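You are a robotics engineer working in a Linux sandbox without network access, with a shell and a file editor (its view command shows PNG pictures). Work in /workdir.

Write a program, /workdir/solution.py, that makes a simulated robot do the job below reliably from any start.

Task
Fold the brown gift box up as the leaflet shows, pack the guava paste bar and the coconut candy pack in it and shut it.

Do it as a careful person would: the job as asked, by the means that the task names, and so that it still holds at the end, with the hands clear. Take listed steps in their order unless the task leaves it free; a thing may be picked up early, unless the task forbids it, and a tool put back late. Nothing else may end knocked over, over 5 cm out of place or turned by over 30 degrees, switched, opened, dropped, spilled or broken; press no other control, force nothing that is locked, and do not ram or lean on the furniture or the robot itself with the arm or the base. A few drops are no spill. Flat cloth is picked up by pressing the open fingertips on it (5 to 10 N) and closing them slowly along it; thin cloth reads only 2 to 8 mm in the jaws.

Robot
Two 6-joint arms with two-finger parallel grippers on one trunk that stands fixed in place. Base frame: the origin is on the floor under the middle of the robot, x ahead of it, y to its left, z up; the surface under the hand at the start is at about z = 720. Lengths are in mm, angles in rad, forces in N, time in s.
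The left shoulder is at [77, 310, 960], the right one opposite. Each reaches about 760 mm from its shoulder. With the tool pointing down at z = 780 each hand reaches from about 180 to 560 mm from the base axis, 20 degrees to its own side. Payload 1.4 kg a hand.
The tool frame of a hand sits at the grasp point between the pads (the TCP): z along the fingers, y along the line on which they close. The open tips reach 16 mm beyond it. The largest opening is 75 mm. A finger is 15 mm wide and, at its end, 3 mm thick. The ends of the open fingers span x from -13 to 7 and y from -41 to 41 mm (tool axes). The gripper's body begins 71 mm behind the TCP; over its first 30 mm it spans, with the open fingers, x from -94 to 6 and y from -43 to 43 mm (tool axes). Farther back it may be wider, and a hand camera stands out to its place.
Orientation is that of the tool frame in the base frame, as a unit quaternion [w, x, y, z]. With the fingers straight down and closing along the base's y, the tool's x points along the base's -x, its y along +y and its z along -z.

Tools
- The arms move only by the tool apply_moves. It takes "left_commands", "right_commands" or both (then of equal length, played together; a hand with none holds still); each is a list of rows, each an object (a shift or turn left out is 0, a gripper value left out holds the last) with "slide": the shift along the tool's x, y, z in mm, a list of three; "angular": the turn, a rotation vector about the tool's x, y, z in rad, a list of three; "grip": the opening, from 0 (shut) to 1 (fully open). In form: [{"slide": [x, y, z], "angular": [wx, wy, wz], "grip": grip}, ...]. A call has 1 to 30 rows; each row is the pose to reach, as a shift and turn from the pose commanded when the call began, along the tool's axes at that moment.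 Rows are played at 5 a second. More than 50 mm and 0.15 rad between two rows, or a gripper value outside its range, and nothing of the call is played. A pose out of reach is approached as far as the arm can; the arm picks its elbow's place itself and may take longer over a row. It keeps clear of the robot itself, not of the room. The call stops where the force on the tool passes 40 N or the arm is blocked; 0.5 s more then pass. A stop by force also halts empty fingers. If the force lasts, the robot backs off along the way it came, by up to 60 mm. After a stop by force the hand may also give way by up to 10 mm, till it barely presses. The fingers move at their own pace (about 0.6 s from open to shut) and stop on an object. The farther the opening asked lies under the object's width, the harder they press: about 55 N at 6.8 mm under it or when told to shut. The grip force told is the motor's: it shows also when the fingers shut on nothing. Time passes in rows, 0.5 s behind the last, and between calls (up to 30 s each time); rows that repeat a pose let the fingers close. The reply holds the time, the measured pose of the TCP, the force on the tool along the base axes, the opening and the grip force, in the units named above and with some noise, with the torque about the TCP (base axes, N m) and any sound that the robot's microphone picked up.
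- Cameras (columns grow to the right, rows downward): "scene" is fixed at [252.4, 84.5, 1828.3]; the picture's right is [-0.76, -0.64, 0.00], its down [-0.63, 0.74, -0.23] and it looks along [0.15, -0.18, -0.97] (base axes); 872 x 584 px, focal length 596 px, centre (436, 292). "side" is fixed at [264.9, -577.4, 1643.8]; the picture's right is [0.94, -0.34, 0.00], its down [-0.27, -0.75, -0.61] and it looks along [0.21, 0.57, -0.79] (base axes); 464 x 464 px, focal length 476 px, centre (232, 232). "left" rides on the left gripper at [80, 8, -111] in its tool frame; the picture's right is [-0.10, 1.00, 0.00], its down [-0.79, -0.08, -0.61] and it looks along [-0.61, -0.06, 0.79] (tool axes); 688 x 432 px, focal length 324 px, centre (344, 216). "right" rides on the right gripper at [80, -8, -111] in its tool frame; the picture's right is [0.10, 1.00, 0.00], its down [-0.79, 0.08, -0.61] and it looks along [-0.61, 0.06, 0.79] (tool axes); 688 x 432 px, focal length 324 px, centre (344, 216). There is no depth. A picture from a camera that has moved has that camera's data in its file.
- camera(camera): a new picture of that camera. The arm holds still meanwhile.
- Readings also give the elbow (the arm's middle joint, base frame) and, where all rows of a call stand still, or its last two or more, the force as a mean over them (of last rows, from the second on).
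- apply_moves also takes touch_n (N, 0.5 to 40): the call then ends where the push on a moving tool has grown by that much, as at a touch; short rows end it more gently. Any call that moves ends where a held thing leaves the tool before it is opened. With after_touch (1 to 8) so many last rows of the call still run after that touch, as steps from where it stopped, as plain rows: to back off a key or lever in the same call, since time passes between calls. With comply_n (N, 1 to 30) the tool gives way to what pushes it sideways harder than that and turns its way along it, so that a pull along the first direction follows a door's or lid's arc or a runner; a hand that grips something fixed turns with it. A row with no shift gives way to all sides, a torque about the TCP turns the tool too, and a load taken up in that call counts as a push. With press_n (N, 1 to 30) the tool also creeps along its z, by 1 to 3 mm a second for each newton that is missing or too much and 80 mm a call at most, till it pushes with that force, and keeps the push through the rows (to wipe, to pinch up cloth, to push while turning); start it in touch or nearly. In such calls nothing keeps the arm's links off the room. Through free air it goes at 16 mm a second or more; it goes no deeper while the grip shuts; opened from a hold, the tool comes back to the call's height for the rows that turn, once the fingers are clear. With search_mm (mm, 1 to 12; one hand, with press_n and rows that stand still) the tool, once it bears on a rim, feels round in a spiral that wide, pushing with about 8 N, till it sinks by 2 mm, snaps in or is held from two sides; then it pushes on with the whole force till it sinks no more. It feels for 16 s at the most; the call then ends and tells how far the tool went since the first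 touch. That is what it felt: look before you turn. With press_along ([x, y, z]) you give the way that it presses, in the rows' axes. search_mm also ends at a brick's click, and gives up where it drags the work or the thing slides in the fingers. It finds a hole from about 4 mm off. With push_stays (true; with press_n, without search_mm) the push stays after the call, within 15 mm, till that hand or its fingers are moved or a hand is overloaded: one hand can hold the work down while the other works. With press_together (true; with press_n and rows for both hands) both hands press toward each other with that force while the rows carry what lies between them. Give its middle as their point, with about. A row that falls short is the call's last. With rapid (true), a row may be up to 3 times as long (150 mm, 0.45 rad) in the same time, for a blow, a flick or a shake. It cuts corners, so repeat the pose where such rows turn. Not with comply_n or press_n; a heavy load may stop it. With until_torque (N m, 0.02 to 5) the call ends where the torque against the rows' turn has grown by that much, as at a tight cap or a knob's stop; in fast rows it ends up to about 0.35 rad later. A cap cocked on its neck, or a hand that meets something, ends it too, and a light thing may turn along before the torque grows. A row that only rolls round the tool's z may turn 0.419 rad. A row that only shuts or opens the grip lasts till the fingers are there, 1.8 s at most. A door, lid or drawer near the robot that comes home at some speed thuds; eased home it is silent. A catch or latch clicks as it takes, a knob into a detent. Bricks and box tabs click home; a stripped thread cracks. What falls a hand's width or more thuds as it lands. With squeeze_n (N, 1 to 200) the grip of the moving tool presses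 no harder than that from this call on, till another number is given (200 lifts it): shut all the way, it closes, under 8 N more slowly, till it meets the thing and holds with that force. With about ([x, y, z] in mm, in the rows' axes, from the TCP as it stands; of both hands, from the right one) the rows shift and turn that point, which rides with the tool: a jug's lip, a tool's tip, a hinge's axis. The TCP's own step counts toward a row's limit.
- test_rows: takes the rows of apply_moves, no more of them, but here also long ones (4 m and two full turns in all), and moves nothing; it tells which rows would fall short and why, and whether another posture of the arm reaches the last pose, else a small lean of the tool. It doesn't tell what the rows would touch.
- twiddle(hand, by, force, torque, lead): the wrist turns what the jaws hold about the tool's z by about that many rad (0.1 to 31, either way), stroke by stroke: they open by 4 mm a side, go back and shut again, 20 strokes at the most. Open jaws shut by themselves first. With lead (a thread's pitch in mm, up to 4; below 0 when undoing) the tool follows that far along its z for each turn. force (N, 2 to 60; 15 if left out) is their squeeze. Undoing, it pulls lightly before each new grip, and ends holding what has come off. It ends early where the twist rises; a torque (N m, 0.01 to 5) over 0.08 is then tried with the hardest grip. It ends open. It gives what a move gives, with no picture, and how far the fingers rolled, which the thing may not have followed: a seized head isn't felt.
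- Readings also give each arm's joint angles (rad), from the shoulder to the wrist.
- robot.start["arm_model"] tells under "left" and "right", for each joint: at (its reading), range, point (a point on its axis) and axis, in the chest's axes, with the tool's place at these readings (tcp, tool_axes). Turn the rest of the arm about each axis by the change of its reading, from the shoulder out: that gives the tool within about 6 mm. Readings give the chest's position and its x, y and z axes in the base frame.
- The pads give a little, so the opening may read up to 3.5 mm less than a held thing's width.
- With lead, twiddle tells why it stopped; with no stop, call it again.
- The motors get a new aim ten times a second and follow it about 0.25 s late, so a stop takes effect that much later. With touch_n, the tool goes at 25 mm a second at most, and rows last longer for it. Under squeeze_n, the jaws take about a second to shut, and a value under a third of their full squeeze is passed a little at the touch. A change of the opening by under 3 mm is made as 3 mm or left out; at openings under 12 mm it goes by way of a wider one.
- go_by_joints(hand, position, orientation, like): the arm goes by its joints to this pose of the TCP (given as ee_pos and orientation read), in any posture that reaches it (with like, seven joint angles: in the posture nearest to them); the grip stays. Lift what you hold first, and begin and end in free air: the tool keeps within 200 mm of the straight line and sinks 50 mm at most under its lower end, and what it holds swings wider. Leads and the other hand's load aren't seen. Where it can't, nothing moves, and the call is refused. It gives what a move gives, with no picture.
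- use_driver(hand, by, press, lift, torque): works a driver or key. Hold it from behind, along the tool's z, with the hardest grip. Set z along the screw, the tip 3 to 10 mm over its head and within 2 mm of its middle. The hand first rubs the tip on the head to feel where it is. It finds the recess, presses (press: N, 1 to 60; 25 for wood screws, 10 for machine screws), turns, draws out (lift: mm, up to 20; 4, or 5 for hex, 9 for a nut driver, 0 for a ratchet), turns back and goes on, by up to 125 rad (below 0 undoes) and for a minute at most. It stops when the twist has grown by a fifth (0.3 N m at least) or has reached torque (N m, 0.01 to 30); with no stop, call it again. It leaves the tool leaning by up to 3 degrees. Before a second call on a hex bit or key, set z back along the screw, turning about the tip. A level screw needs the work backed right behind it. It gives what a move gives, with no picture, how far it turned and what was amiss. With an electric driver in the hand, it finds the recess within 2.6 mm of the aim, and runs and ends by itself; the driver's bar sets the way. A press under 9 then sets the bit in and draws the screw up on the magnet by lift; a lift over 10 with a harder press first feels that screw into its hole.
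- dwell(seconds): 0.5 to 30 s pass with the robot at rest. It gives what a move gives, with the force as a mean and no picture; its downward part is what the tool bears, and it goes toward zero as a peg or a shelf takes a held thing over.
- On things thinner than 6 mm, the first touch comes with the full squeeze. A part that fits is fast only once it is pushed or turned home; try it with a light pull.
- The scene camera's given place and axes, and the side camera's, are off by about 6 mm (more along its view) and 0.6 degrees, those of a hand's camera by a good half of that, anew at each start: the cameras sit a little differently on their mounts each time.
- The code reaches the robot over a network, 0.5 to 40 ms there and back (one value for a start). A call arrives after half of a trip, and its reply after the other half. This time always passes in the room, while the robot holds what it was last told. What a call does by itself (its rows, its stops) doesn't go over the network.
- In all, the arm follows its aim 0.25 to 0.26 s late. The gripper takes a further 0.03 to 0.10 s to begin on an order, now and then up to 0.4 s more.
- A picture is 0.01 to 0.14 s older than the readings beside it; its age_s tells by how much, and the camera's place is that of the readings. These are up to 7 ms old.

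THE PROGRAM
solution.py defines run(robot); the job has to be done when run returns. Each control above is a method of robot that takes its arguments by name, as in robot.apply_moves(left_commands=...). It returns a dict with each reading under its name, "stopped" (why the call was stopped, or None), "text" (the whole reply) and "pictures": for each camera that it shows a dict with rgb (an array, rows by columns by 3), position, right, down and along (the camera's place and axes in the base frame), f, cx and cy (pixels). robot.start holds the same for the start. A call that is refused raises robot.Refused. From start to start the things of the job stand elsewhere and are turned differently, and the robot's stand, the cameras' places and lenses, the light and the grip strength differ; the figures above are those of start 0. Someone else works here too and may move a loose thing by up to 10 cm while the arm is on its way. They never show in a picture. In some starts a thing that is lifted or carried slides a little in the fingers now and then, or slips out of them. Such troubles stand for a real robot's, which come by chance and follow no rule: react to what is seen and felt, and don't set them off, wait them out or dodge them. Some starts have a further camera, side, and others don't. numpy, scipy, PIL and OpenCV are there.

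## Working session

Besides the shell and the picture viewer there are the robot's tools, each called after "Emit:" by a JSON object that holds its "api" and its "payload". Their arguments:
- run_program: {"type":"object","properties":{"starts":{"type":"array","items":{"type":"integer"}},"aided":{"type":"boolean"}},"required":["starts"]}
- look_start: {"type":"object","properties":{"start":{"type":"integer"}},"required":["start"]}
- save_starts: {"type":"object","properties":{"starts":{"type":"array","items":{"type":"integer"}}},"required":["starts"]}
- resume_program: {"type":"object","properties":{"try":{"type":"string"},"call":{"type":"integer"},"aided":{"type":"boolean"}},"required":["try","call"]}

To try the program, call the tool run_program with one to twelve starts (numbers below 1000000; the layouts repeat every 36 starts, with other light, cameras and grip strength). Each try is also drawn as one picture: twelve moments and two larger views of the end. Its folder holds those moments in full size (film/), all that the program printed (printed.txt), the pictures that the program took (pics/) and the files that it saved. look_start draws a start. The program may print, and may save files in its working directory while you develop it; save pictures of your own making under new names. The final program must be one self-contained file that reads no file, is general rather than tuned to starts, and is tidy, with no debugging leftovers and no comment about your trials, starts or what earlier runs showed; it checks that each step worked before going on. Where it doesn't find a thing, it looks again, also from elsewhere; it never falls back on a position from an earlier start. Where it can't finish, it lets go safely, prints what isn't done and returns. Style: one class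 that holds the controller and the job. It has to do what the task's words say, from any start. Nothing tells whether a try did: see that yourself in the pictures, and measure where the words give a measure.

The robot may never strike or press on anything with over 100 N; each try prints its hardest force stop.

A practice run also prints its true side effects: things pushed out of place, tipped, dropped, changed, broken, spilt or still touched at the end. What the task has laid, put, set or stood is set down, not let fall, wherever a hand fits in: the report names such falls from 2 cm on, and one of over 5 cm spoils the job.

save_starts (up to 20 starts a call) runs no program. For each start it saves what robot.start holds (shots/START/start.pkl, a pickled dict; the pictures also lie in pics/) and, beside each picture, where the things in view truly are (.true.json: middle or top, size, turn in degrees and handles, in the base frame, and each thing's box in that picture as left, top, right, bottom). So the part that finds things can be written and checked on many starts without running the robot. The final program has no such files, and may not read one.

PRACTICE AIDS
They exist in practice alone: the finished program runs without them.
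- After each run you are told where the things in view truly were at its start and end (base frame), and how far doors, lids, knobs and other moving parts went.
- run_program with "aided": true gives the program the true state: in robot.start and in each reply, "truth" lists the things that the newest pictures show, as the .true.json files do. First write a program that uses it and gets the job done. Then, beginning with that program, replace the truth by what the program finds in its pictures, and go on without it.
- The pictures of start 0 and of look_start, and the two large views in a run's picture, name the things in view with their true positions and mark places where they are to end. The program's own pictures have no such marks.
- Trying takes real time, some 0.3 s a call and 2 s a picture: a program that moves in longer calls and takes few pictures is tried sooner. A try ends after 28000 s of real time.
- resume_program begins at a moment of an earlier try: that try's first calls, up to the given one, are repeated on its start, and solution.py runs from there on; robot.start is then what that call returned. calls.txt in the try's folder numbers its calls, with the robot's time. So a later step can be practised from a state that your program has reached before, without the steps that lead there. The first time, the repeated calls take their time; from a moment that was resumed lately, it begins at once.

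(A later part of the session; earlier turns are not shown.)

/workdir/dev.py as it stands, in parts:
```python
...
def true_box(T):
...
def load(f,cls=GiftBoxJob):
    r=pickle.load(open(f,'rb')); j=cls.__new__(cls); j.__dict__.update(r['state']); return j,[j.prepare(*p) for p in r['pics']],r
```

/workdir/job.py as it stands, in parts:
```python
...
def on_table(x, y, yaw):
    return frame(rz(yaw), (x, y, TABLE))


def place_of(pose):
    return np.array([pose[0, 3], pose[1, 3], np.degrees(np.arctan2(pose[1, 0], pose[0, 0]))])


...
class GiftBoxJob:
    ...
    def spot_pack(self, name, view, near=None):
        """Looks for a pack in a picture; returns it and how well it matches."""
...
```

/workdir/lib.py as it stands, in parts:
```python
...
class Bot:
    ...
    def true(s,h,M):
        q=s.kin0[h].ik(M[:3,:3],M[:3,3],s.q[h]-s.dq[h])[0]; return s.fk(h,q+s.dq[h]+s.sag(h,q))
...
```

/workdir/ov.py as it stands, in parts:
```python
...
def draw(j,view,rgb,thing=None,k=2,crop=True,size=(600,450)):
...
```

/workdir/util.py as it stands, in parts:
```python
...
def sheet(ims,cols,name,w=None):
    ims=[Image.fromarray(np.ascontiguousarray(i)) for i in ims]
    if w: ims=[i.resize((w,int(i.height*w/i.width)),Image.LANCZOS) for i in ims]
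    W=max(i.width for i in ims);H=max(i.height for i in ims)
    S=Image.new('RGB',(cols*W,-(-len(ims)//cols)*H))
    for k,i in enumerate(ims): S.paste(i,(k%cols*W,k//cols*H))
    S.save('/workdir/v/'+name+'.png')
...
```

```bash
cd /workdir; cat src/f_sides.py src/g_packs.py
```

```text
    # ---- The side walls. Each hand works on its own side while the other holds the box.

    def fold_ear(self, hand, name):
        """Sweeps an ear far inward with the shut fingertips, so that it springs back to square."""
        s = SIGN[hand]

        def key(angle, gap=0):
            crease = self.hinge(name, angle)
            point = at(crease, (0, 34, -1.5 - gap))
            point += crease[:3, 0] * (TABLE + 22 - point[2]) / crease[2, 0]
            rotation = self.box['pose'][:3, :3] @ (
                lean(90 + 90 * s, 40) if 'front' in name
                else lean(90 + s * np.interp(angle, (30, 140), (90, 52)), 53, 90 * s))
            normal = crease[:3, 2]
            return frame(rotation, point - normal * (np.abs(normal @ rotation[:, :2]) @ (5.5, 2.6)), TIP), 0

        self.hold_box(OTHER[hand])
        start = min(self.angle(name), 75)
        self.travel(hand, backed(key(start, 14)[0], 60), 0)
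        self.look_again(hand)
        self.move(hand, key(start, 14))
        self.move(hand, *map(key, np.arange(135, start, -15)[::-1]), step=7)
        self.track(hand, key(152), key(152), gain=0.7, step=7)
        self.wait(5)
        self.move(hand, *map(key, range(135, 70, -15)), key(70, 10), (backed(key(70, 10)[0], 60), 0), step=12)
        self.expect(**{name: 87})
        self.withdraw(hand)
        self.observe(hand, unsure=['back', name])

    def straighten_back(self, hand):
        """Pushes the back wall upright, so that its ear comes to lie within the side wall's reach."""
        s = SIGN[hand]

        def key(angle, gap=0):
            rotation = self.box['pose'][:3, :3] @ lean(90 + 90 * s, 63, 90 * s)
            return frame(rotation, at(self.hinge('back', angle), (76 * s, 32, -7.5 - gap)), TIP), 0

        start = key(min(self.angle('back') - 12, 60), 12)
        self.travel(hand, backed(start[0], 90), 0)
        self.move(hand, start)
        self.move(hand, key(65), key(80), step=6)
        self.track(hand, key(90), key(93), key(93), gain=0.8)
        self.move(hand, key(80), key(68), key(65, 5), (backed(key(65, 5)[0], 90), 0), step=8)
        self.expect(back=88)

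    def side_key(self, hand, point, tilt, width=0, beta=24, along=15, rows=1):
        """The upper fingertip at a point (out, up) from the side wall's crease."""
        s = SIGN[hand]
        rotation = rx(-tilt) @ ry(s * beta) @ axes((0, 0, -1), (0, -s, 0))
        return self.hinge(f'{hand} outer', 0) @ frame(rotation, (s * along, *point), finger(s, width)), width, rows

    @staticmethod
    def inner_point(outer, bend):
        """The middle of the inner wall, for an angle of the outer wall and the bend between the two."""
        return 63 * cos_sin(outer) + 7 * cos_sin(outer + bend / 2) + 35 * cos_sin(outer + bend)

    def raise_side(self, hand):
        """Gets a fingertip under the side wall while the box is tipped up, and stands the wall upright."""
        first = not self.latched

        def under(angle, width=0):
            return self.side_key(hand, self.inner_point(angle, 10) + 2 * cos_sin(angle - 80), 63, width)

        beside, above = self.side_key(hand, (160, 25), 60), self.side_key(hand, (160, 90), 55)
        self.travel(hand, self.side_key(hand, (150, 60), 55, along=25)[0], 0)
        self.look_again(hand)
        self.work_wall(self.wall_key(88, height=1.5, rows=4), self.wall_key(90, height=32 if first else 22))
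        self.move(hand, *[self.side_key(hand, point, 63, 0, 10, 25)
                          for point in ((150, 15), (145, 7), (100, 7), (100, 20))], step=12)
        wall = 78 if first else 89
        self.work_wall(self.wall_key(wall, height=1.5), self.wall_key(wall, 20, rows=5))
        if first:
            self.move(hand, *map(under, (15, 20, 25, 30, 35, 40, 45, 50, 40, 30, 20, 12)), beside, above, step=10)
            self.expect(**{f'{hand} outer': 17})
            self.work_wall(self.wall_key(90, 20, rows=4))
            self.straighten_back(hand)
            self.travel(hand, above[0], 0)
            self.look_again(hand)
            self.move(hand, beside, under(10), step=15)
        self.move(hand, *[under(angle, np.interp(angle, (30, 75), (0, 60))) for angle in range(15, 90, 5)],
                  self.side_key(hand, self.inner_point(88, 10) + (2, 0), 63, 60), step=8)

    def roll_side(self, hand):
        """The lower finger backs the outer wall while the upper one rolls the inner wall over and in."""

        def rolled(bend):
            upper = self.inner_point(90, bend) + 1.5 * cos_sin(bend) + (0, np.interp(bend, (60, 120), (0, 3)))
            lower = (np.interp(bend, (10, 60, 120, 160), (24, 8, 3, 1.5)), np.interp(bend, (10, 90, 180), (48, 42, 31)))
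            out, up = lower - upper
            return self.side_key(hand, upper, np.degrees(np.arctan2(-up, out)), np.hypot(out, up),
                                 np.interp(bend, (60, 145), (24, 32)), np.interp(bend, (60, 145), (15, 8)), 2)

        self.track(hand, *map(rolled, range(25, 150, 15)), gain=0.5)

    def squeeze_side(self, hand):
        """With a finger on either side, presses the inner wall to the outer one till its tab clicks."""

        def key(height, width, rows=3):
            return self.side_key(hand, (2.5 - width, height), 0, width, 32, 2, rows)

        self.track(hand, key(24, 30, 4), key(12, 30, 4), gain=0.5)
        self.move(hand, key(12, 26), key(13, 23), key(15, 20), key(17, 17), key(18, 14), step=8)
        clicks, pose = self.clicks, key(16, 9)[0]
        for force in (7, 11):
            if self.clicks == clicks:
                self.move(hand, (pose, 0, 6), (self.bearing(hand, pose, 4), 0, 4), squeeze_n=force)
            if self.clicks == clicks:
                self.move(hand, (self.bearing(hand, pose, 4), 13, 5))
        self.move(hand, (self.pose[hand], 30, 4), squeeze_n=200)
        self.move(hand, (raised(self.aim[hand], 75), 30))

    def seat_side(self, hand):
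        """Presses on top of the rolled wall, so that its tab goes deep into the floor's slot."""
        s = SIGN[hand]

        def key(height, weight=0, rows=1):
            pose = self.on_box(lean(90 + 72 * s, 72, 90 * s), (72 * s, -2, height))
            return self.bearing(hand, pose, weight, TIP - (0, 0, 8)), 0, rows

        self.travel(hand, key(92)[0], 0)
        self.move(hand, key(76), key(69, rows=2), key(67, 4, 3), key(66, 9, 3), key(66, 14, 3), key(66, 14, 2),
                  key(69, rows=3), key(92), step=15)

    def stands(self, side):
        return self.angle(f'{side} outer') > 80 and self.angle(f'{side} strip') + self.angle(f'{side} inner') > 150

    def build_side(self, hand):
        creases = {f'{hand} {name}': angle for name, angle in SIDE_CREASES.items()}
        self.hold_box(OTHER[hand])
        if not self.stands(hand):
            self.raise_side(hand)
            self.roll_side(hand)
            self.squeeze_side(hand)
            self.expect(**creases)
        self.seat_side(hand)
        self.withdraw(hand)
        if self.clicks > len(self.latched):
            self.latched.append(hand)
            self.expect(back=89, **creases)
        self.observe(hand, unsure=['back', *list(creases)[:3]])

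    # ---- The lid.

    def fold_tuck(self, hand):
        """Grips the tuck flap by its faces, and bends the lid back and the flap far over."""
        s = SIGN[hand]

        def key(lid, tuck, width, rows=1, out=0):
            rotation = rz(-58 * s) @ axes((0, -1, 0), (0, 0, s))
            return backed(self.hinge('tuck', tuck, lid=lid) @ frame(rotation, (42 * s, 30, 0), TIP), out), width, rows

        self.hold_box(OTHER[hand])
        self.travel(hand, key(self.angle('lid'), self.angle('tuck'), 40, out=60)[0], 40)
        self.look_again(hand)
        start = np.array([self.angle('lid'), self.angle('tuck')])
        self.track(hand, key(*start, 40, out=20), key(*start, 40))
        self.move(hand, key(*start, 15, 2), key(*start, 0, 4), squeeze_n=20)
        gripped = self.opening(hand) > 0.8
        if gripped:
            self.move(hand, *[key(*start + share * ((-62, 118) - start), 0, 2)
                              for share in (0.15, 0.3, 0.45, 0.6, 0.8, 1, 1)], step=10)
            self.wait(2)
            self.move(hand, key(-45, 90, 0), key(-32, 68, 0, 3), step=12)
            self.expect(lid=-25, tuck=60)
        self.move(hand, (self.aim[hand], 40, 4), (backed(self.aim[hand], 70), 40), step=12, squeeze_n=200)
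        self.withdraw(hand)
        self.observe(hand, unsure=['lid', 'tuck'])

    def fold_wing(self, hand):
        """One finger backs the lid while the other sweeps the wing far over."""
        s, name = SIGN[hand], f'{hand} wing'

        def key(out, ahead, width, along=55, force=(0, 0), rows=1):
            lid = self.hinge('lid')
            rotation = self.box['pose'][:3, :3] @ rx(self.angle('lid')) @ lean(90 + 78 * s, 72)
            tip = finger(np.sign(rotation[:, 1] @ lid[:3, 2]), width)
            pose = frame(rotation, at(lid, (s * out, along, ahead)), tip)
            return self.pushing(hand, pose, lid[:3, :3] @ (s * force[0], 0, force[1]), tip), width, rows

        def swept(angle, effort=1, rows=1):
            radius, lead, gap, along, force = (np.interp(angle, (0, 15, 60, 90, 120, 160), values) for values in (
                (44, 44, 44, 41, 35, 31), (0, 8, 8, 0, 1, 1.5), (16, 16, 16, 12, 6, 2.5), (55, 55, 55, 52, 43, 42),
                (1, 1.5, 2, 2, 2, 2)))
            cos, sin = cos_sin(angle)
            ahead = radius * sin + lead
            return key(76.5 + radius * cos, ahead, ahead + gap, along, effort * force * np.array([-sin, max(cos, 0)]), rows)

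        self.hold_box(OTHER[hand])
        self.travel(hand, key(165, -14, 6, 75)[0], 6)
        self.look_again(hand)
        self.track(hand, key(140, -14, 6), key(121, -14, 6), gain=0.7)
        self.track(hand, *map(swept, (0, 15, 30, 45, 60, 75, 90, 105, 120, 140)), swept(152, rows=2),
                   swept(158, rows=3), gain=0.3)
        self.wait(3)
        self.move(hand, *[swept(angle, 0) for angle in (140, 120, 105, 90)], key(100, 41, 53), key(150, 41, 53, 75),
                  step=10)
        self.expect(**{name: 92})
        self.withdraw(hand)
        self.observe(hand, unsure=['lid', name])

    def shut_lid(self, hand):
        """Leads the lid down by the tuck flap, pinches the flap in behind the front wall and presses the lid."""
        s, helper = SIGN[hand], OTHER[hand]

        def pin(height, weight=0, rows=1):
            pose = self.on_box(lean(90 - 85 * s, 56), (-85 * s, -18, height), (5, 0, 15))
            return self.bearing(helper, pose, weight), 30, rows

        def pitched(pitch):
            return self.box['pose'][:3, :3] @ rx(pitch) @ lean(90 + 90 * s, np.interp(pitch, (10, 40), (32, 18)))

        def on_tuck(lid, tuck, radius, width, pitch, height=0, force=(0, 0), rows=1):
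            point = at(self.hinge('tuck', tuck, lid=lid), (10 * s, radius, -1.5)) + (0, 0, height)
            pose = frame(pitched(pitch), point, finger(s, width))
            return self.pushing(hand, pose, self.hinge('lid', lid)[:3, :3] @ (0, -force[0], force[1])), width, rows

        def pinched(lid, tuck, radius, gap=0):
            pose = inv(self.hinge('lid', lid)) @ on_tuck(lid, tuck, radius, 0, lid - 18)[0]
            width = min((at(pose, TIP)[2] + 3) / abs(pose[2, 1]) + gap, 72)
            return on_tuck(lid, tuck, radius, width, lid - 18, force=(2, 1), rows=2)

        def on_lid(lid, force=1.5, height=0, width=70, pitch=10):
            crease, tip = self.hinge('lid', lid), finger(-s, width)
            pose = frame(pitched(pitch), at(crease, (10 * s, 70, -3.5)) + (0, 0, height), tip)
            return self.pushing(hand, pose, force * crease[:3, 2], tip), width, 2

        self.release_box()
        self.travel(helper, pin(110)[0], 30)
        self.look_again(helper)
        self.track(helper, pin(80), pin(70), gain=0.8)
        self.move(helper, pin(65, rows=2), pin(64, 14, 4))
        self.travel(hand, on_tuck(self.angle('lid'), self.angle('tuck'), 36, 72, 18, 40)[0], 72)
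        self.look_again(hand)
        start = np.array([self.angle('lid'), self.angle('tuck') + 5, 18])
        self.track(hand, on_tuck(start[0], start[1] - 5, 36, 72, 18, 8),
                   *[on_tuck(lid, tuck, 36, 72, pitch) for lid, tuck, pitch in np.linspace(start, (10, 80, 8), 4)[1:]],
                   on_tuck(20, 84, 38, 72, 8), on_tuck(30, 90, 38, 60, 12), pinched(38, 100, 38, 6),
                   pinched(44, 120, 38), pinched(52, 124, 37), pinched(58, 122, 36), pinched(64, 118, 34), gain=0.5)
        self.track(hand, on_lid(66, width=42, pitch=38), on_lid(68, width=55, pitch=24), on_lid(70), on_lid(80), gain=0.3)
        self.move(hand, on_lid(90), on_lid(90, 6), on_lid(90, 6), step=8)
        self.wait(3)
        self.move(hand, on_lid(90), on_lid(90, 0, 30), on_lid(90, 0, 90), step=10)
        self.move(helper, pin(66, rows=3), pin(110))
        self.expect(lid=90, tuck=89)
        self.withdraw(*HANDS)
        self.observe(*HANDS, unsure=['lid', 'tuck'])

    # ---- The packs.

    def room(self, points):
        """How far points on the table lie from the ways that the blank and the hands have still to go."""
        room = np.full(len(points), np.inf)
        flat, work = self.flat_place(), self.work_place()
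        lanes = [] if len(self.latched) == 2 else [(work[0] + SIDE_LANE[0], 0, *SIDE_LANE[1:])]
        places = [place_of(self.box['pose'])]
        if self.angle('back') < 50:
            places.append(places[0] + self.offset_from(flat))
            lanes.append((flat[0] + PLOUGH_LANE[0], -SIGN[self.lead] * PLOUGH_LANE[2] / 2, PLOUGH_LANE[1], PLOUGH_LANE[2] / 2))
        places.append(places[-1] + np.r_[work[:2] - places[-1][:2], wrap(work[2] - places[-1][2])])
        for k, (a, b) in enumerate(zip(places, places[1:]), 2):
            angles = {**self.box['angles'], **({'back': 90} if k == len(places) else {})}
            for place in np.linspace(a, b, 2 + int(abs(a[2] - b[2]) / 8)):
                blank = dict(shape=BOX, pose=on_table(*place), angles=angles)
                room = np.minimum(room, self.distance(blank, np.c_[points, np.full(len(points), TABLE + 2)]) - 12)
        for x, y, depth, length in lanes:
            room = np.minimum(room, (np.abs(points - (x, y)) - (depth, length)).max(1))
        return room

    @staticmethod
    def footprint(name, pose):
        return at(pose, SHAPES[name]['points'][::4])[:, :2]

    def choose_grip(self, name, plain=False):
        """A hand, its pose on the pack, and that pose as seen from the pack; plain: fit for packing."""
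        x, y, yaw = place_of(self.things[name]['pose'])
        level = self.things[name]['pose'][2, 3] - TABLE
        for hand in HANDS[::1 if y > 0 else -1][:1 if plain else 2]:
            for skew, side, tilt, shift in PACK_GRIPS[:1] if plain else PACK_GRIPS:
                point, options = (-shift, 0, 5 + 30 * abs(cos_sin(side)[1])), []
                for azimuth in (yaw, yaw + 180):
                    pose = raised(on_table(x, y, azimuth), level) @ frame(rz(skew) @ rx(side) @ lean(0, tilt), point, TIP)
                    options.append((min(self.reachable(hand, [pose, raised(pose, 50)]), 60) + cos_sin(azimuth - 45 * SIGN[hand])[0], pose))
                margin, pose = max(options, key=lambda option: option[0])
                if margin > 9:
                    return hand, pose, frame(lean(0, tilt), point, TIP)
        return None

    def pick(self, name, plain=False):
        """Takes a pack up gently; returns the hand and its pose as seen from the pack."""
        for again in (False, True):
            choice = self.choose_grip(name, plain)
            if not choice or again and choice[0] != hand:
                raise Setback(f'the {name} is out of reach')
            hand, pose, grip = choice
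            if hand == self.holder():
                self.release_box()
            self.travel(hand, raised(pose, 45), OPEN)
            if not again:
                pack, score = self.spot_pack(name, self.view(hand), self.things[name]['pose'][:2, 3])
                if score < 0.4:
                    del self.things[name]
                    raise Setback(f'the {name} is gone')
                self.things[name] = pack
        self.move(hand, (raised(pose, 28), OPEN))
        self.track(hand, (raised(pose, 8), OPEN), (pose, OPEN, 2), gain=0.7)
        self.move(hand, (self.aim[hand], 0, 7), squeeze_n=12)
        self.things[name]['held'] = hand
        self.carry_pack(name, raised(pose, 16))
        return hand, grip

    def check_hold(self, name):
        if abs(self.opening(self.things[name]['held']) - PACKS[name][1] + 1) > 6:
            raise Setback(f'the {name} is not in the fingers')

    def carry_pack(self, name, pose, *further):
        """Carries the pack in a straight line, turning it the way round that the wrist allows."""
        hand = self.things[name]['held']
        halfway = self.chain(hand, (self.aim_q[hand] + self.posture(hand, pose)[0]) / 2)[0]
        halfway[:3, 3] = (self.aim[hand][:3, 3] + pose[:3, 3]) / 2
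        self.move(hand, *[(key, 0) for key in (halfway, pose, *further)])
        self.check_hold(name)

    def lower_pack(self, name, *poses):
        for pose in poses:
            self.track(self.things[name]['held'], (pose, 0), gain=0.7)
            self.check_hold(name)

    def put(self, name, grip, goal, rise):
        """Lowers the held pack onto its place, lets go and draws the hand up."""
        hand = self.things[name]['held']
        self.lower_pack(name, *[raised(goal @ grip, height) for height in (10, 2, 0)])
        width = self.opening(hand) + 9
        self.move(hand, (self.aim[hand], width, 4))
        self.things[name] = dict(shape=SHAPES[name], pose=goal, angles={})
        self.move(hand, (raised(self.aim[hand], rise), width), squeeze_n=200)

    def parking_spots(self, name, hand):
        """Poses beside the work for a pack, the best first."""
        base, foot = self.arm[hand]['points'][0][:2], self.table['leaflet'][0]
        spots = [on_table(x, -SIGN[hand] * y, azimuth) for x in range(290, 580, 20) for y in range(320, 530, 15)
                 for azimuth in (0, -45, 45, 90 * SIGN[hand]) if 300 < norm((x, -SIGN[hand] * y) - base) < 500]
        prints = np.array([self.footprint(name, spot) for spot in spots])
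        points = prints.reshape(-1, 2)
        margins = [self.room(points), points[:, 0] - self.table['front'], foot - points[:, 0],
                   self.table['sides'][1] - points[:, 1], points[:, 1] - self.table['sides'][0]]
        for other in PACKS:
            if other != name and other in self.things:
                margins.append(norm(points - self.things[other]['pose'][:2, 3]) - 90)
        margins = np.min(margins, 0).reshape(len(spots), -1).min(1)
        here = self.things[name]['pose'][:2, 3]
        merits = np.minimum(margins, 30) - [norm(spot[:2, 3] - here) / 40 + 4 * abs(spot[1, 0]) for spot in spots]
        return [spots[k] for k in np.argsort(-merits)]

    def park(self, name):
        """Moves a pack out of the way, to where a hand takes it up easily."""
        if name not in self.things:
            self.find_pack(name)
        hand, grip = self.pick(name)
        goal = next((spot for spot in self.parking_spots(name, hand) if self.reachable(
            hand, [spot @ grip, spot @ frame(lean(0, 12), (0, 0, 55), TIP)]) > 12), self.things[name]['pose'])
        self.carry_pack(name, raised(goal @ grip, 16))
        self.put(name, grip, goal, 60)
        self.parked[name] = goal[:2, 3]
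        self.withdraw(hand, wide=True)
        self.observe()

    def misplaced(self, name):
        pack = self.things.get(name)
        if not pack or not self.choose_grip(name, True):
            return True
        moved = name not in self.parked or norm(pack['pose'][:2, 3] - self.parked[name]) > 25
        return moved and self.room(self.footprint(name, pack['pose'])).min() < 0

    def make_room(self):
        """Keeps track of the loose packs, and parks those that are in the way or hard to take."""
        loose = [name for name in PACKS if name not in self.packed]
        for name in loose:
            pack, score = self.spot_pack(name, self.scene)
            if score > 0.62:
                self.things[name] = pack
            self.until(f'find the {name}', lambda: name in self.things, self.find_pack, name, tidy=False)
        for name in loose:
            self.until(f'move the {name} aside', lambda: not self.misplaced(name), self.park, name, tidy=False, tries=4)

    def pack(self, name):
        """Lays a pack into the box, along it and on top of what is there."""
        level = 3 + sum(PACKS[other][2] for other in self.packed)
        self.release_box()
        hand, grip = self.pick(name, plain=True)
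        s = SIGN[hand]

        def goal(out=0, height=0):
            return self.box['pose'] @ frame(rz(90 + 90 * s), (s * out, 4, level + height))

        self.carry_pack(name, goal(215, 16 - level) @ grip, goal(175, 82 - level) @ grip)
        self.look_again(hand)
        self.carry_pack(name, goal(0, 82 - level) @ grip)
        self.lower_pack(name, *[goal(0, height) @ grip for height in (74 - level, 50 - level)])
        self.put(name, grip, goal(), 85 - level)
        del self.things[name]
        self.withdraw(hand)
        self.observe(hand)
        self.packed.append(name)
```

```bash
cd /workdir; cat src/h_job.py; cat dev.py; cat go.sh; cat sm.py; cat ed.py; cat build.py
```

```text
    # ---- The job.

    def back_off(self):
        """After a setback: lets go of all but the box's wall, and takes the free hands away."""
        for name in PACKS:
            hand = self.things.get(name, {}).get('held')
            if hand:
                del self.things[name]
        if self.grasp and not 0.8 < self.opening(self.holder()) < 5:
            self.grasp = None
        hands = [hand for hand in HANDS if hand != self.holder()]
        for hand in hands:
            if self.clearance(hand, self.q[hand], self.opening(hand)) < 25:
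                width = min(self.opening(hand) + 12, OPEN) if self.opening(hand) > 0.8 else 0
                pose = self.pose[hand]
                ways = backed(pose, 70), raised(backed(pose, 35), 50), raised(pose, 70)
                away = next((way for way in ways if self.ik(hand, way)[1] > 0.03), ways[-1])
                self.move(hand, (pose, width, 4), (away, width), squeeze_n=200)
        self.withdraw(*hands)
        self.observe(*hands if self.sightings else (), unsure=list(self.box['angles']) if self.lead else ())

    def until(self, aim, done, step, *arguments, tries=3, tidy=True):
        """Repeats a step till its aim is seen to be reached."""
        for _ in range(tries):
            if done():
                return
            try:
                if tidy:
                    self.make_room()
                step(*arguments)
            except Setback as setback:
                print(f'Trying again to {aim}: {setback}.')
                self.back_off()
        if not done():
            raise RuntimeError(f'could not {aim}')

    def fold(self, name, least, step, *arguments):
        self.until(f'fold the {name} panel', lambda: self.angle(name) > least, step, *arguments)

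    def place_blank(self, distance=20, angle=8):
        self.until('turn the blank', lambda: self.lies_at(self.flat_place(), distance, angle), self.stroke, tries=9)

    def on_flat(self, step, *arguments):
        self.place_blank()
        step(*arguments)

    def work(self):
        self.until('find the blank', lambda: self.sightings, self.explore, tidy=False)
        self.lead = self.lead or ('right' if self.box['pose'][0, 0] < 0 else 'left')
        lead, second = self.lead, OTHER[self.lead]
        self.place_blank(14, 6)
        self.until('calibrate the arms', lambda: len(self.sightings) > 1, self.calibrate, FINE_LEANS)
        self.fold('front', 16, self.on_flat, self.pinch_up, 'front')
        self.fold('tuck', 11, self.on_flat, self.pinch_up, 'tuck')
        self.fold('back', 68, self.on_flat, self.raise_back)
        for hand in (lead, second):
            for ear in (f'{hand} back ear', f'{hand} front ear'):
                self.fold(ear, 74, self.fold_ear, hand, ear)
            self.until(f'lock the {hand} side wall', lambda: hand in self.latched, self.build_side, hand)
        self.fold('tuck', 45, self.fold_tuck, second)
        for name in PACKS:
            self.until(f'pack the {name}', lambda: name in self.packed, self.pack, name, tries=4)
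        for hand in ('right', 'left'):
            self.fold(f'{hand} wing', 84, self.fold_wing, hand)
        self.until('shut the lid', lambda: self.angle('lid') > 85, self.shut_lid, 'right')

    def run(self):
        try:
            self.work()
            print('The box is folded, packed and shut.')
        except (RuntimeError, Setback) as trouble:
            print(f'Not done: {trouble}.')
            self.let_go()

    def let_go(self):
        try:
            self.release_box()
            self.back_off()
        except Setback as setback:
            print(f'The hands could not be taken clear: {setback}.')


def run(robot):
    GiftBoxJob(robot).run()
import sys,os,glob,pickle,time,copy,traceback,importlib
import numpy as np
import job
from job import *
np.set_printoptions(precision=1,suppress=True,linewidth=200)
TR={'front wall':'front','back wall':'back','lid':'lid','tuck flap':'tuck'}
for w in HANDS:
    TR.update({w+' outer wall':w+' outer',w+' wall top':w+' strip',w+' inner wall':w+' inner',w+' front ear':w+' front ear',w+' back ear':w+' back ear',w+' lid wing':w+' wing'})
def short(n): return n.replace('left ','L').replace('right ','R').replace('front ear','fe').replace('back ear','be')
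def true_box(T):
    b=T['box']; a=[]; w=[]
    for n,t in T.items():
        if n in TR and BOX['panels'][TR[n]][0]=='floor' and not t.get('old'): a.append(BOX['panels'][TR[n]][1]); w.append(t['pivot'][:2])
    yaw=b['yaw']
    if not a: a=[(0,0)]; w=[b['centre'][:2]]
    a=np.array(a,float); w=np.array(w,float)
    if len(a)>2:
        za=(a-a.mean(0))@[1,1j]; zw=(w-w.mean(0))@[1,1j]; yaw=np.degrees(np.angle((zw*za.conj()).sum()))
    c=w.mean(0)-rz(yaw)[:2,:2]@a.mean(0)
    return on_table(*c,yaw),{TR[n]:t['now'] for n,t in T.items() if n in TR and not t.get('old')}
class Proxy:
    def __init__(s,robot,start=None,n=0,T=None):
        s.r=robot; s.n=n; s.start=start or robot.start; s.Refused=robot.Refused; s.T=T or {}; s.t=0; s.say=print; s.harvest(robot.start); s.hook=None
    def harvest(s,r):
        if r.get('truth'):
            for t in s.T.values(): t['old']=True
            for t in r['truth']: s.T[t['name'].replace('brown gift box','box').replace('box ','')]=dict(t)
        s.t=r.get('time',s.t)
    def __getattr__(s,name):
        def call(**k):
            s.n+=1; r=getattr(s.r,name)(**k); s.harvest(r)
            extra=[l for l in r['text'].split('\n') if not l.startswith(('left_','right_','time','chest','left joints','right joints','stops so'))]
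            if extra and name!='camera': s.say('   !!',[e[:150] for e in extra])
            if s.hook: s.hook(name,r)
            return r
        return call
class Stop(Exception): pass
NEW={}
SKIP=('A0','robot','log','scene','o','depth','index','skip','raw')
class Dev(GiftBoxJob):
    def __init__(s,robot,resume=None,**o):
        s.log=open('log.txt','w'); s.o=o; s.depth=0; s.index=0; s.skip=0; s.raw=[]; os.makedirs('rec',exist_ok=True)
        if robot.start.get('time',0)>0.5:
            S=os.path.basename(os.getcwd()).split('_')[1]; ck=None
            for f in sorted(glob.glob('/workdir/runs/*_%s/rec/ck*.pkl'%S))[::-1]:
                if int(os.path.basename(os.path.dirname(os.path.dirname(f)))[:3])<60: continue
                if resume and ('/%03d_'%resume) not in f: continue
                c=pickle.load(open(f,'rb')); L=c['state']['last']
                if abs(L['time']-robot.start['time'])<0.25 and all(np.abs(np.subtract(L[h+'_ee_pos'],robot.start[h+'_ee_pos'])).max()<1 for h in HANDS): ck=c; break
            print(f,file=s.log)
            s.robot=Proxy(robot,ck['start'],int(os.path.basename(f)[2:-4]),ck['T']); s.__dict__.update(ck['state']); s.skip=ck['index']
            for t in [s.box,*s.things.values(),*([s.grasp['box']] if s.grasp else [])]: t['shape']=SHAPES[t['shape']] if isinstance(t['shape'],str) else t['shape']
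            for k,v in NEW.items(): s.__dict__.setdefault(k,copy.deepcopy(v))
            s.robot.say=s.say; s.scene=ck['scene'] and s.prepare('scene',ck['scene']); s.rawscene=ck['scene']
        else:
            p=Proxy(robot); p.say=s.say; s.rawscene=None; super().__init__(p)
    def loud(s):
        st=[f.name for f in traceback.extract_stack() if f.filename.endswith('job.py')]
        return any(w in st for w in s.o.get('verbose',()))
    def play(s,paths,**k):
        if not s.loud() or 'travel' in s.where() or 'withdraw' in s.where(): return super().play(paths,**k)
        n=s.o.get('split',30); L=len(next(iter(paths.values())))
        for i in range(0,L,n):
            super().play({h:p[i:i+n] for h,p in paths.items()},**k); k={}; s.trace(paths)
    def trace(s,hands):
        Bi=inv(s.box['pose']); txt=''
        for h in hands: txt+=f" {h[0]}{at(Bi,at(s.pose[h],TIP))} lag{Bi[:3,:3]@(at(s.aim[h],TIP)-at(s.pose[h],TIP))} w{s.opening(h):.1f}"
        if 'box' in s.robot.T:
            B,A=true_box(s.robot.T); o=s.__dict__.get('A0',{}); s.A0={**o,**A}
            txt+=f" box{place_of(B)} t{s.robot.T['box']['tilt']:.0f} "+' '.join(f'{short(k)}={v:.0f}' for k,v in A.items() if abs(v-o.get(k,0))>0.9)
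            for k,v in A.items():
                if abs(v-o.get(k,0))<=0.9: s.A0[k]=o.get(k,0)
        s.say('    .',s.where().split('/')[-1],txt)
        for cam in s.o.get('shots',()):
            pic=s.robot.r.camera(camera=cam)['pictures'][cam]; s.robot.n+=1
    def say(s,*a): print(f'{s.robot.n:3d} {s.robot.t:4.0f}',*a,file=s.log,flush=True)
    def where(s):
        st=[f.name for f in traceback.extract_stack() if f.filename.endswith('job.py')]
        return '/'.join([x for x in st if x not in('run','work','until','fold','play','move','move_hands','on_flat','<lambda>','track','make_room','observe','view','<listcomp>')][-3:])
    def state(s): return copy.deepcopy({k:v for k,v in s.__dict__.items() if k not in SKIP+('rawscene',)})
    def until(s,aim,done,step,*a,**k):
        top=s.depth==0
        if top:
            s.index+=1
            if s.index<s.skip: return
        def wrapped(*a):
            s.say('  '*(s.depth-1)+'## '+aim,'cpu %.0f'%time.process_time())
            s.o['tries']=s.o.get('tries',999)-1
            if s.o['tries']<0: raise Stop
            try: step(*a)
            except Setback as e: s.say('   SETBACK',e,'in',[f.name for f in traceback.extract_tb(e.__traceback__)][1:]); raise
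        if top and not done():
            pickle.dump(dict(state=s.state(),start={k:v for k,v in s.robot.start.items() if k!='truth'},T=s.robot.T,index=s.index,scene=s.rawscene),open('rec/ck%d.pkl'%s.robot.n,'wb')); s.say('ck',s.robot.n)
            if s.o.get('stop') and s.o['stop'] in aim: raise Stop
            s.o['count']=s.o.get('count',99)-1
            if s.o['count']<0: raise Stop
        s.depth+=1
        try: super().until(aim,done,wrapped,*a,**k)
        finally: s.depth-=1
    def view(s,camera):
        pic=s.take(s.robot.camera(camera=camera))['pictures'][camera]; s.raw.append((camera,pic))
        if camera=='scene': s.rawscene=pic
        return s.prepare(camera,pic)
    def fit_box(s,views,*a,**k):
        rec=dict(state=s.state(),pics=s.raw[-len(views):],args=a,T=copy.deepcopy(s.robot.T),where=s.where()); s.raw=[]
        pickle.dump(rec,open('rec/obs%03d.pkl'%s.robot.n,'wb'))
        tips={h:at(s.pose[h],TIP) for h in HANDS}; t=time.process_time()
        super().fit_box(views,*a,**k)
        Bi=s.box['pose'][:3,:3].T
        txt=' '.join(f"{v['camera'][0]}{Bi@(at(s.pose[v['camera']],TIP)-tips[v['camera']])}" for v in views[1:] if v['camera'] in HANDS)
        if 'box' in s.robot.T:
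            B,A=true_box(s.robot.T); e=place_of(s.box['pose'])-place_of(B); e[2]=wrap(e[2])
            txt+=f' err{e} '+' '.join(f'{short(k)}={v:.0f}'+(f'({s.angle(k)-v:+.0f})' if abs(s.angle(k)-v)>2.5 else '') for k,v in A.items() if abs(v)>3 or abs(s.angle(k)-v)>3)
            if s.o.get('override'):
                bad={k:v for k,v in A.items() if abs(s.angle(k)-v)>s.o['override']}
                if bad: s.expect(**bad); txt+=' OVERRIDE'
        s.say('  obs',s.where(),place_of(s.box['pose']),txt)
    def sighting(s,view):
        pickle.dump(dict(state=s.state(),pics=s.raw[-1:] or [('scene',s.rawscene)],T=copy.deepcopy(s.robot.T)),open('rec/sight%03d.pkl'%s.robot.n,'wb'))
        r=super().sighting(view)
        if r is None: s.say('   no sighting',view['camera'])
        return r
    def find_fingertips(s,hand,views):
        m=s.mount[hand][:3,3].copy(); super().find_fingertips(hand,views); s.say('   tips',hand,m-s.mount[hand][:3,3])
    def adjust(s):
        t=time.process_time(); super().adjust()
        out=[]
        for g in s.sightings[-1][1]:
            c=g['camera']; pose=s.camera_pose(c,s.chain(c,g['joints']+s.error[c][:6])[0] if c in HANDS else g['given']); seen=s.box['pose']@g['seen']
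            out.append('%s%.1f'%(c[0],norm(at(pose,FOCUS)-at(seen,FOCUS))))
        s.say('   adjust %.0fs'%(time.process_time()-t),*out)
        for h in HANDS: e=s.error[h]; s.say('   ',h,np.degrees(e[:6]),e[6:9],np.degrees(e[9:12]),e[12:15],np.degrees(e[15:]))
        if 'box' in s.robot.T: s.say('    box err',place_of(inv(true_box(s.robot.T)[0])@s.box['pose']),'scene',s.error['scene'][:3],np.degrees(s.error['scene'][3:]))
    def survey(s,v): super().survey(v); s.sightings and s.say('   table',{k:np.round(v).tolist() for k,v in s.table.items()})
    def spot_pack(s,name,view,*a,**k):
        p,score=super().spot_pack(name,view,*a,**k); t=s.robot.T.get(name); txt=''
        if view['camera']!='scene': pickle.dump(dict(state=s.state(),pics=s.raw[-1:],name=name,args=a,T=copy.deepcopy(s.robot.T)),open('rec/pack%03d.pkl'%s.robot.n,'wb'))
        if t: e=place_of(p['pose'])-(*t['centre'][:2],t['yaw']); e[2]=(e[2]+90)%180-90; txt=f'err{e}'+' old'*bool(t.get('old'))
        if view['camera']!='scene' or s.o.get('packs') or (score>.62 and t and norm(e[:2])>20): s.say('   pack',name[:5],view['camera'],'%.2f'%score,place_of(p['pose']),txt)
        return p,score
def main(robot,cls=Dev,**o):
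    j=cls(robot,**o)
    try: j.run()
    except Stop: pass
    except Exception: j.say([l.strip() for l in traceback.format_exc().split('\n') if 'File' in l][-4:],traceback.format_exc().split('\n')[-2]); print('EXCEPTION')
    j.say('END cpu %.0f'%time.process_time())
def load(f,cls=GiftBoxJob):
    r=pickle.load(open(f,'rb')); j=cls.__new__(cls); j.__dict__.update(r['state']); return j,[j.prepare(*p) for p in r['pics']],r
#!/bin/bash
cd /workdir; python build.py; cat > solution.py <<EOT
import sys; sys.path.insert(0,'/workdir')
import dev
def run(robot): dev.main(robot,$1)
EOT
import sys,glob,re,os
n=int(sys.argv[1]) if len(sys.argv)>1 else max(int(os.path.basename(d)[:3]) for d in glob.glob('runs/*'))
for d in sorted(glob.glob('runs/%03d_*'%n)):
    L=open(d+'/log.txt').read().split('\n'); steps=[]; out=[]
    for l in L:
        if '## ' in l: steps.append(l.split()[0]+':'+re.sub(r'the |panel|fold |side wall| paste bar| candy pack|aside','',l.split('## ')[1].split(' cpu')[0]).strip().replace('left ','L').replace('right ','R').replace(' ear','E').replace('  ',' '))
        elif 'SETBACK' in l or 'OVERRIDE' in l or 'Error' in l or 'no sight' in l: out.append(re.sub(r'\(the readings.*one| +',' ',l)[:250])
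    print('==',d[5:],L[-2]); print(' ',' | '.join(steps)); [print('  ',o) for o in out[:int(os.environ.get('M',6))]]
def sub(f,a,b,n=1):
    import glob
    f=glob.glob('/workdir/src/'+f+'*')[0]; s=open(f).read(); assert a in s,(f,a); open(f,'w').write(s.replace(a,b) if n==0 else s.replace(a,b,n))
def cut(f,a,b,new):
    import glob
    f=glob.glob('/workdir/src/'+f+'*')[0]; s=open(f).read(); i=s.index(a); j=s.index(b,i) if b else len(s); open(f,'w').write(s[:i]+new+s[j:])
import glob
src=''.join(open(f).read() for f in sorted(glob.glob('/workdir/src/*.py')))
open('/workdir/job.py','w').write(src)
```

```bash
cd /workdir; ls shots | tr '\n' ' '; echo; cat dryrun.py; cat pk.py; cat ov.py; ls shots/0 shots/0/pics; python - <<'E'
import json,glob
for s in range(36):
    f=glob.glob(f'shots/{s}/pics/*scene*.true.json')
    if not f: continue
    T=json.load(open(f[0]))
    T=T if isinstance(T,list) else T.get('things',T)
    out=[]
    for t in T:
        if t['name'] in('guava paste bar','coconut candy pack','brown gift box'): out.append('%s(%.0f,%.0f,%.0f)'%(t['name'][:3],*t['centre'][:2],t['yaw']))
    print(s,*out, [t['name'] for t in T if 'box' not in t['name'] and t['name'] not in('guava paste bar','coconut candy pack')] if s<3 else '')
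E
```

```text
0 1 10 11 12 13 14 15 16 17 18 19 2 20 21 22 23 24 25 26 27 28 29 3 30 31 32 33 34 35 4 5 6 7 8 9 
import util,sys,time,traceback,collections,pickle
from job import *
import job
np.set_printoptions(precision=0,suppress=True,linewidth=170)
class Dry(GiftBoxJob):
    def __init__(s,n,move=None):
        class R: start=util.start(n)
        s.T=util.truth(n); super().__init__(R); s.bad={}; s.rows=0; s.calls=0; s.pics=0; s.low=[]; s.log=[]; s.mv=move
    def where(s):
        st=[f.name for f in traceback.extract_stack() if f.filename.endswith('job.py')]
        st=[x for x in st if x not in('run','work','until','fold','play','move','move_hands','on_flat','<lambda>','track','make_room','hold_box')]
        return '/'.join(st[-3:])
    def note(s,k,v,t=''):
        k=s.where()+':'+k; s.bad[k]=min(s.bad.get(k,(1e9,)),(round(float(v),2),t))
    def play(s,paths,**o):
        s.calls+=1; n=len(next(iter(paths.values()))); s.rows+=n; w=s.where()
        for i in range(n):
            for h,p in paths.items():
                pose,width=p[i]
                if norm(pose[:3,3]-s.aim[h][:3,3])>49 or norm(turn_of(pose[:3,:3]@s.aim[h][:3,:3].T))>.148: s.note('step',0)
                q,m=s.ik(h,pose)
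                if m<.03: s.note(h+' joint%d'%(1+np.minimum(q-LOWER,UPPER-q).argmin()),m,f'call{s.calls} row{i}/{n}')
                s.aim_q[h]=q; s.aim[h]=pose; s.width[h]=width
                if i%2==0 or i==n-1:
                    r=s.headroom(h,q,width)
                    b=s.balls(h,q,width)
                    if r<0: k=(b[:-14,0]-b[:-14,3]).argmin(); s.note(h+' head',r,f'call{s.calls} row{i}/{n} ball{k} {b[k]}')
                    if ('travel' in w or 'withdraw' in w):
                        c=s.clearance(h,q,width)
                        if c<8: s.note(h+' clear',c,f'row{i}/{n} other%.0f box%.0f'%(ball_gap(b,s.balls(OTHER[h],s.aim_q[OTHER[h]],s.width[OTHER[h]])),(s.distance(s.box,b[:,:3])-b[:,3]).min()))
                    if not any(k in w for k in('pick','put','pack','park')):
                        lo=b[b[:,2]-b[:,3]<TABLE+30]
                        if len(lo):
                            s.low.append((w,lo,s.lead,s.flat_place() if s.lead else None,s.work_place()))
                            for k in PACKS:
                                if k in s.things:
                                    d=(s.distance(s.things[k],lo[:,:3])-lo[:,3]).min()
                                    if d<8: s.note('pack',d)
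            if i%2==0:
                g=ball_gap(*[s.balls(h,s.aim_q[h],s.width[h]) for h in HANDS])
                if g<8: s.note('gap',g,f'call{s.calls} row{i}/{n}')
        s.pose=dict(s.aim); s.q=dict(s.aim_q)
        if w.endswith('seat_side'): s.clicks+=1
    def update_poses(s):
        if not s.pose: super().update_poses()
    def opening(s,h):
        if s.width[h]>0: return s.width[h]
        for k in PACKS:
            if s.things.get(k,{}).get('held')==h: return PACKS[k][1]
        return 2.5
    def pushing(s,h,pose,*a): return pose
    def wait(s,t): s.rows+=5*t
    def view(s,c): s.pics+=1; return None
    def observe(s,*h,unsure=()):
        s.pics+=1+len(h)
        if s.grasp: s.grasp['crease']=inv(s.pose[s.holder()])@s.hinge('front',0)
        return [None]
    def spot_pack(s,name,view,near=None):
        t=s.T[name]
        return s.things.get(name) or dict(shape=SHAPES[name],pose=on_table(*t['centre'][:2],t['yaw']),angles={}),1
    def explore(s):
        v=s.prepare('scene',s.robot.start['pictures']['scene']); t=s.T['brown gift box']; s.box['pose']=on_table(*t['centre'][:2],t['yaw']); s.survey(v)
        s.table['sides']=(min(s.table['sides'][0],-500),s.table['sides'][1])
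        s.withdraw(*HANDS,wide=True); s.calibrate(ROUGH_LEANS)
    def calibrate(s,leans):
        for h in HANDS:
            k=''
            for e in leans:
                p=s.viewpoint(h,*e); k+='-+'[p is not None]
                if p is not None: s.travel(h,p,OPEN); s.pics+=1
            s.log.append(k); s.withdraw(h,wide=True)
        s.sightings.append(0)
    def stroke(s): s.log.append('S'); super().stroke()
    def park(s,n): super().park(n); s.log.append(n[0]+str(place_of(s.things[n]['pose'])))
    def back_off(s): traceback.print_exc(limit=-3); raise RuntimeError('setback')
    def let_go(s): pass
if __name__=='__main__':
    lows=[]
    for n in map(int,sys.argv[1:]):
        j=Dry(n); t=time.time(); print('==',n,end=' '); j.run(); lows+=j.low
        print(j.lead,j.flat_place(),j.work_place()[0],'calls',j.calls,'sim %.0f'%(j.rows/5+j.calls*.5),'pics',j.pics,'cpu %.0f'%(time.time()-t),*j.log); [print('   ',k,*v) for k,v in j.bad.items() if not('withdraw' in k and 'clear' in k)]
    pickle.dump(lows,open('v/lows%s.pkl'%sys.argv[1],'wb'))
from ov import *
ims=[]
for f in sorted(sum([glob.glob(a) for a in sys.argv[1:]],[])):
    j,v,r=load(f); p,score=j.spot_pack(r['name'],v[0],*r['args']); t=r['T'][r['name']]
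    B,_=true_box(r['T']); g=place_of(j.box['pose'])-place_of(B)
    e=place_of(p['pose'])-(*t['centre'][:2],t['yaw']); e[2]=(e[2]+90)%180-90
    prev=j.things.get(r['name'])
    print(f[5:],'%.2f'%score,'err-gauge',e[:2]-g[:2],e[2].round(1),'scene',prev and place_of(prev['pose'])[:2]-t['centre'][:2]-g[:2])
    ims.append(draw(j,v[0],r['pics'][0][1]['rgb'],p,crop=False,size=(430,270)))
util.sheet(ims,3,'ov')
from dev import *
import util
def draw(j,view,rgb,thing=None,k=2,crop=True,size=(600,450)):
    thing=thing or j.box; e=j.edges(view,thing)
    P=j.frames(thing); allp=project(view,np.vstack([at(p,np.c_[o[3],np.zeros(len(o[3]))]) for p,o in zip(P,thing['shape']['panels'].values())]))
    lo=np.clip(allp.min(0)-25,0,None); hi=np.minimum(allp.max(0)+25,rgb.shape[1::-1])
    if (hi-lo<40).any() or not crop: lo=np.zeros(2); hi=np.array(rgb.shape[1::-1])
    k=min(size[0]/(hi-lo)[0],size[1]/(hi-lo)[1])
    im=cv2.warpAffine(rgb,np.array([[k,0,-k*lo[0]],[0,k,-k*lo[1]]]),size,flags=cv2.INTER_CUBIC)
    im=np.clip(im*1.35,0,255).astype(np.uint8)
    for p,f in zip(e['pixels'],e['free']): cv2.circle(im,tuple(np.round((p-lo)*k*8).astype(int)),9,(255,255,0) if f else (255,0,255),-1,cv2.LINE_AA,3)
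    return im
def refit(f,setter=None,args=None):
    j,v,r=load(f); keep={}
    if setter: setter(j,r)
    fit=j.fit
    def spy(views,*a,**k):
        out=fit(views,*a,**k); keep['c']=out[1]; return out
    j.fit=spy; j.fit_box(v,*(args or r['args']))
    v=[{**a,'pose':c[0]} for a,c in zip(v,keep['c'])]
    return j,v,r
if __name__=='__main__':
    ims=[]
    for a in sys.argv[1:]:
        n,c=a.split(':'); j,v,r=refit(glob.glob('runs/%03d_*/rec/obs%03d.pkl'%(int(n),int(c)))[0])
        print(a,{short(k):round(x) for k,x in j.box['angles'].items() if abs(x)>2})
        ims+=[draw(j,w,p[1]['rgb']) for w,p in zip(v,r['pics'])]
    util.sheet(ims,3,'ov')
shots/0:
pics
start.pkl

shots/0/pics:
000_left.json
000_left.png
000_left.true.json
000_right.json
000_right.png
000_right.true.json
000_scene.json
000_scene.png
000_scene.true.json
000_side.json
000_side.png
000_side.true.json
0 bro(388,-30,-74) gua(537,252,142) coc(570,-299,52) []
1 bro(417,-20,-152) gua(318,289,-158) coc(332,-362,144) []
2 bro(471,-177,136) gua(426,210,43) coc(481,-487,-155) []
3 bro(431,-105,98) gua(402,275,-21) coc(406,-370,132) 
4 bro(318,41,-109) gua(569,322,-133) coc(486,-254,4) 
5 bro(455,-69,28) gua(350,366,157) coc(412,-311,100) 
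6 bro(452,-65,60) gua(503,244,-75) coc(455,-285,118) 
7 bro(520,-36,102) gua(497,243,7) coc(537,-293,1) 
8 bro(341,104,-110) gua(475,416,-172) coc(473,-184,-89) 
9 bro(420,13,-90) gua(476,371,-117) coc(514,-255,-34) 
10 bro(446,-78,-106) gua(681,137,-170) coc(597,-360,147) 
11 bro(538,-18,112) gua(601,280,-177) coc(459,-357,-118) 
12 bro(411,-109,-58) gua(376,254,-146) coc(384,-468,151) 
13 bro(460,-82,-102) gua(586,258,75) coc(532,-399,-174) 
14 bro(491,-11,86) gua(557,351,137) coc(457,-265,-21) 
15 bro(361,-76,-96) gua(310,324,-55) coc(317,-425,-29) 
16 bro(438,-108,117) gua(298,153,-145) coc(382,-383,-144) 
17 bro(448,0,0) gua(489,355,16) coc(376,-320,54) 
18 bro(539,-194,50) gua(598,166,-112) coc(572,-413,-52) 
19 bro(337,17,-71) gua(584,294,7) coc(570,-366,-40) 
20 bro(288,-16,-101) gua(381,323,-3) coc(345,-253,-159) 
21 bro(387,41,-41) gua(318,367,-14) coc(508,-234,44) 
22 bro(533,-57,128) gua(433,207,117) coc(408,-343,-72) 
23 bro(385,-27,-86) gua(491,277,-20) coc(396,-377,73) 
24 bro(352,-17,-141) gua(338,247,-106) coc(378,-389,-44) 
25 bro(421,-197,120) gua(535,126,67) coc(489,-486,16) 
26 bro(545,3,73) gua(579,349,37) coc(471,-385,-156) 
27 bro(358,-39,38) gua(426,424,-109) coc(409,-345,-13) 
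28 bro(463,10,78) gua(444,401,-108) coc(532,-215,-13) 
29 bro(357,-162,-92) gua(321,199,20) coc(339,-466,-54) 
30 bro(365,-94,-67) gua(328,270,-51) coc(525,-447,151) 
31 bro(432,-43,-100) gua(550,283,-66) coc(650,-350,155) 
32 bro(454,-9,-23) gua(423,292,35) coc(525,-262,-137) 
33 bro(360,-46,-75) gua(521,303,166) coc(523,-254,-89) 
34 bro(499,-71,99) gua(328,238,-61) coc(406,-385,86) 
35 bro(529,-171,49) gua(601,213,62) coc(479,-393,9) 
```

```bash
cd /workdir; ls runs/063_start15; tail -5 runs/063_start15/printed.txt; grep -n "pack\|ck " runs/063_start15/log.txt | tail -32; python - <<'E'
import json,glob
S=set()
for s in range(36):
    f=glob.glob(f'shots/{s}/pics/*scene*.true.json')
    T=json.load(open(f[0]))
    T=T if isinstance(T,list) else T.get('things',T)
    for t in T:
        if t['name'] in('guava paste bar','coconut candy pack'): S.add((t['name'],tuple(t['size'])))
print(S)
E
```

```text
calls.txt
film
film.png
log.txt
pics
printed.txt
rec
solution.py
Trying again to pack the guava paste bar: the guava paste bar is not in the fingers.
The box is folded, packed and shut.
39:142  213 ## fold the back panel cpu 18
41:159  253   obs raise_back [ 377.1    4.5 -175.8] l[0.3 1.1 0.3] r[0.1 0.9 2.9] err[-9.4 -5.  -0.7] Lbe=-10 Rbe=-10 front=24 back=84 tuck=18
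42:159  253 ck 159
43:159  253 ## fold the right back ear panel cpu 20
50:199  322 ck 199
54:211  346 ck 211
55:211  346 ## lock the right side wall cpu 25
63:255  431 ck 255
64:255  431 ## fold the left back ear panel cpu 26
70:282  472 ck 282
74:294  496 ck 294
75:294  496 ## lock the left side wall cpu 29
83:328  559 ck 328
84:328  559 ## fold the tuck panel cpu 30
86:341  585   obs fold_tuck [416.5   2.6 -87.9] l[1.2 0.  0.7] err[-10.   -4.7  -0.8] Lstrip=95(-7) Lfe=89 Linner=84(+8) Router=90 Rstrip=95(-7) Rinner=85(+7) Rfe=89 Rbe=89 front=89 back=89 lid=-28
87:341  585 ck 341
88:341  585 ## pack the guava paste bar cpu 33
89:346  594   obs pack/release_box [417.1   2.5 -87.7] r[-1.4  0.3  1.1] err[-9.9 -5.5 -0.7] Lstrip=95(-7) Lfe=89 Linner=84(+8) Louter=90 Router=90 Rstrip=95(-7) Rinner=85(+7) Lbe=89 Rfe=89 Rbe=89
90:348  596    pack guava left 0.46 [326.8 367.1   3.3] err[-0.2  9.1  3.3]
91:354  609    SETBACK the guava paste bar is not in the fingers in ['pack', 'pick', 'carry_pack', 'check_hold']
93:359  612 ## pack the guava paste bar cpu 39
94:361  619    pack guava left 0.70 [322.2 353.4   0.2] err[-4.8 -4.6  0.2]
95:370  632   obs pack/look_again [418.1   2.6 -88. ] l[ 0.3 -0.3  0.6] err[-8.6 -5.1 -0.5] Lstrip=95(-7) Lfe=89 Linner=84(+8) Louter=90 Rstrip=95(-7) Lbe=89 front=90 back=89 lid=-28 tuck=62(-3)
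96:381  647   obs pack [418.4   3.7 -86.9] l[ 1.3 -0.1  1.6] err[-9.1 -5.3 -0.9] Lstrip=95(-7) Lfe=89 Linner=84(+8) Louter=90 Router=90 Rstrip=95(-7) Rinner=85(+7) Lbe=89 Rfe=89 Rbe=89
97:381  647 ck 381
98:381  647 ## pack the coconut candy pack cpu 40
99:383  650    pack cocon right 0.63 [ 305.3 -428.   150. ] err[-11.7  -3.   -1. ]
100:392  664   obs pack/look_again [418.7   3.7 -86.5] r[-1.  -0.4  0.6] err[-8.9 -5.3  0. ] Lstrip=95(-7) Router=90 Rstrip=95(-7) Rinner=85(+7) Rfe=89 Rbe=89 front=90 back=89 lid=-28 tuck=60(-3)
101:403  679   obs pack [418.3   3.6 -86.8] r[-1.2 -0.1  1.4] err[-9.2 -5.4 -0.8] Lstrip=95(-7) Lfe=89 Linner=84(+8) Louter=90 Router=90 Rstrip=95(-7) Rinner=85(+7) Lbe=89 Rfe=89 Rbe=89
102:403  679 ck 403
108:435  719 ck 435
115:472  767 ck 472
{('coconut candy pack', (118.0, 50.0, 18.0)), ('guava paste bar', (110.0, 48.0, 20.0))}
```

```bash
cd /workdir; cat > t8.py <<'E'
from ov import *
ims=[]
for n,name,level in((381,'guava paste bar',3),(403,'coconut candy pack',23)):
    j,v,r=load(f'runs/063_start15/rec/obs{n}.pkl')
    for w,p in zip(v,r['pics']):
        pk,sc=j.spot_pack(name,w); t=r['T'].get(name)
        print(n,w['camera'],round(sc,2),place_of(inv(j.box['pose'])@pk['pose']),t and (place_of(inv(true_box(r['T'])[0])@on_table(*t['centre'][:2],t['yaw'])),t['centre'][2]))
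        ims.append(draw(j,w,p[1]['rgb'],size=(450,340)))
util.sheet(ims,4,'ov')
E
python t8.py
```

```text
381 scene 0.79 [   1.5    6.2 -179.7] (array([ 3.2,  3.3, -1. ]), 733.0)
381 left 0.67 [   1.7    4.6 -173.3] (array([ 3.2,  3.3, -1. ]), 733.0)
403 scene 0.8 [ -4.3   8.9 179.7] (array([  -1.8,    3.6, -180. ]), 752.0)
403 right 0.76 [-31.2  16.3 179.8] (array([  -1.8,    3.6, -180. ]), 752.0)
```

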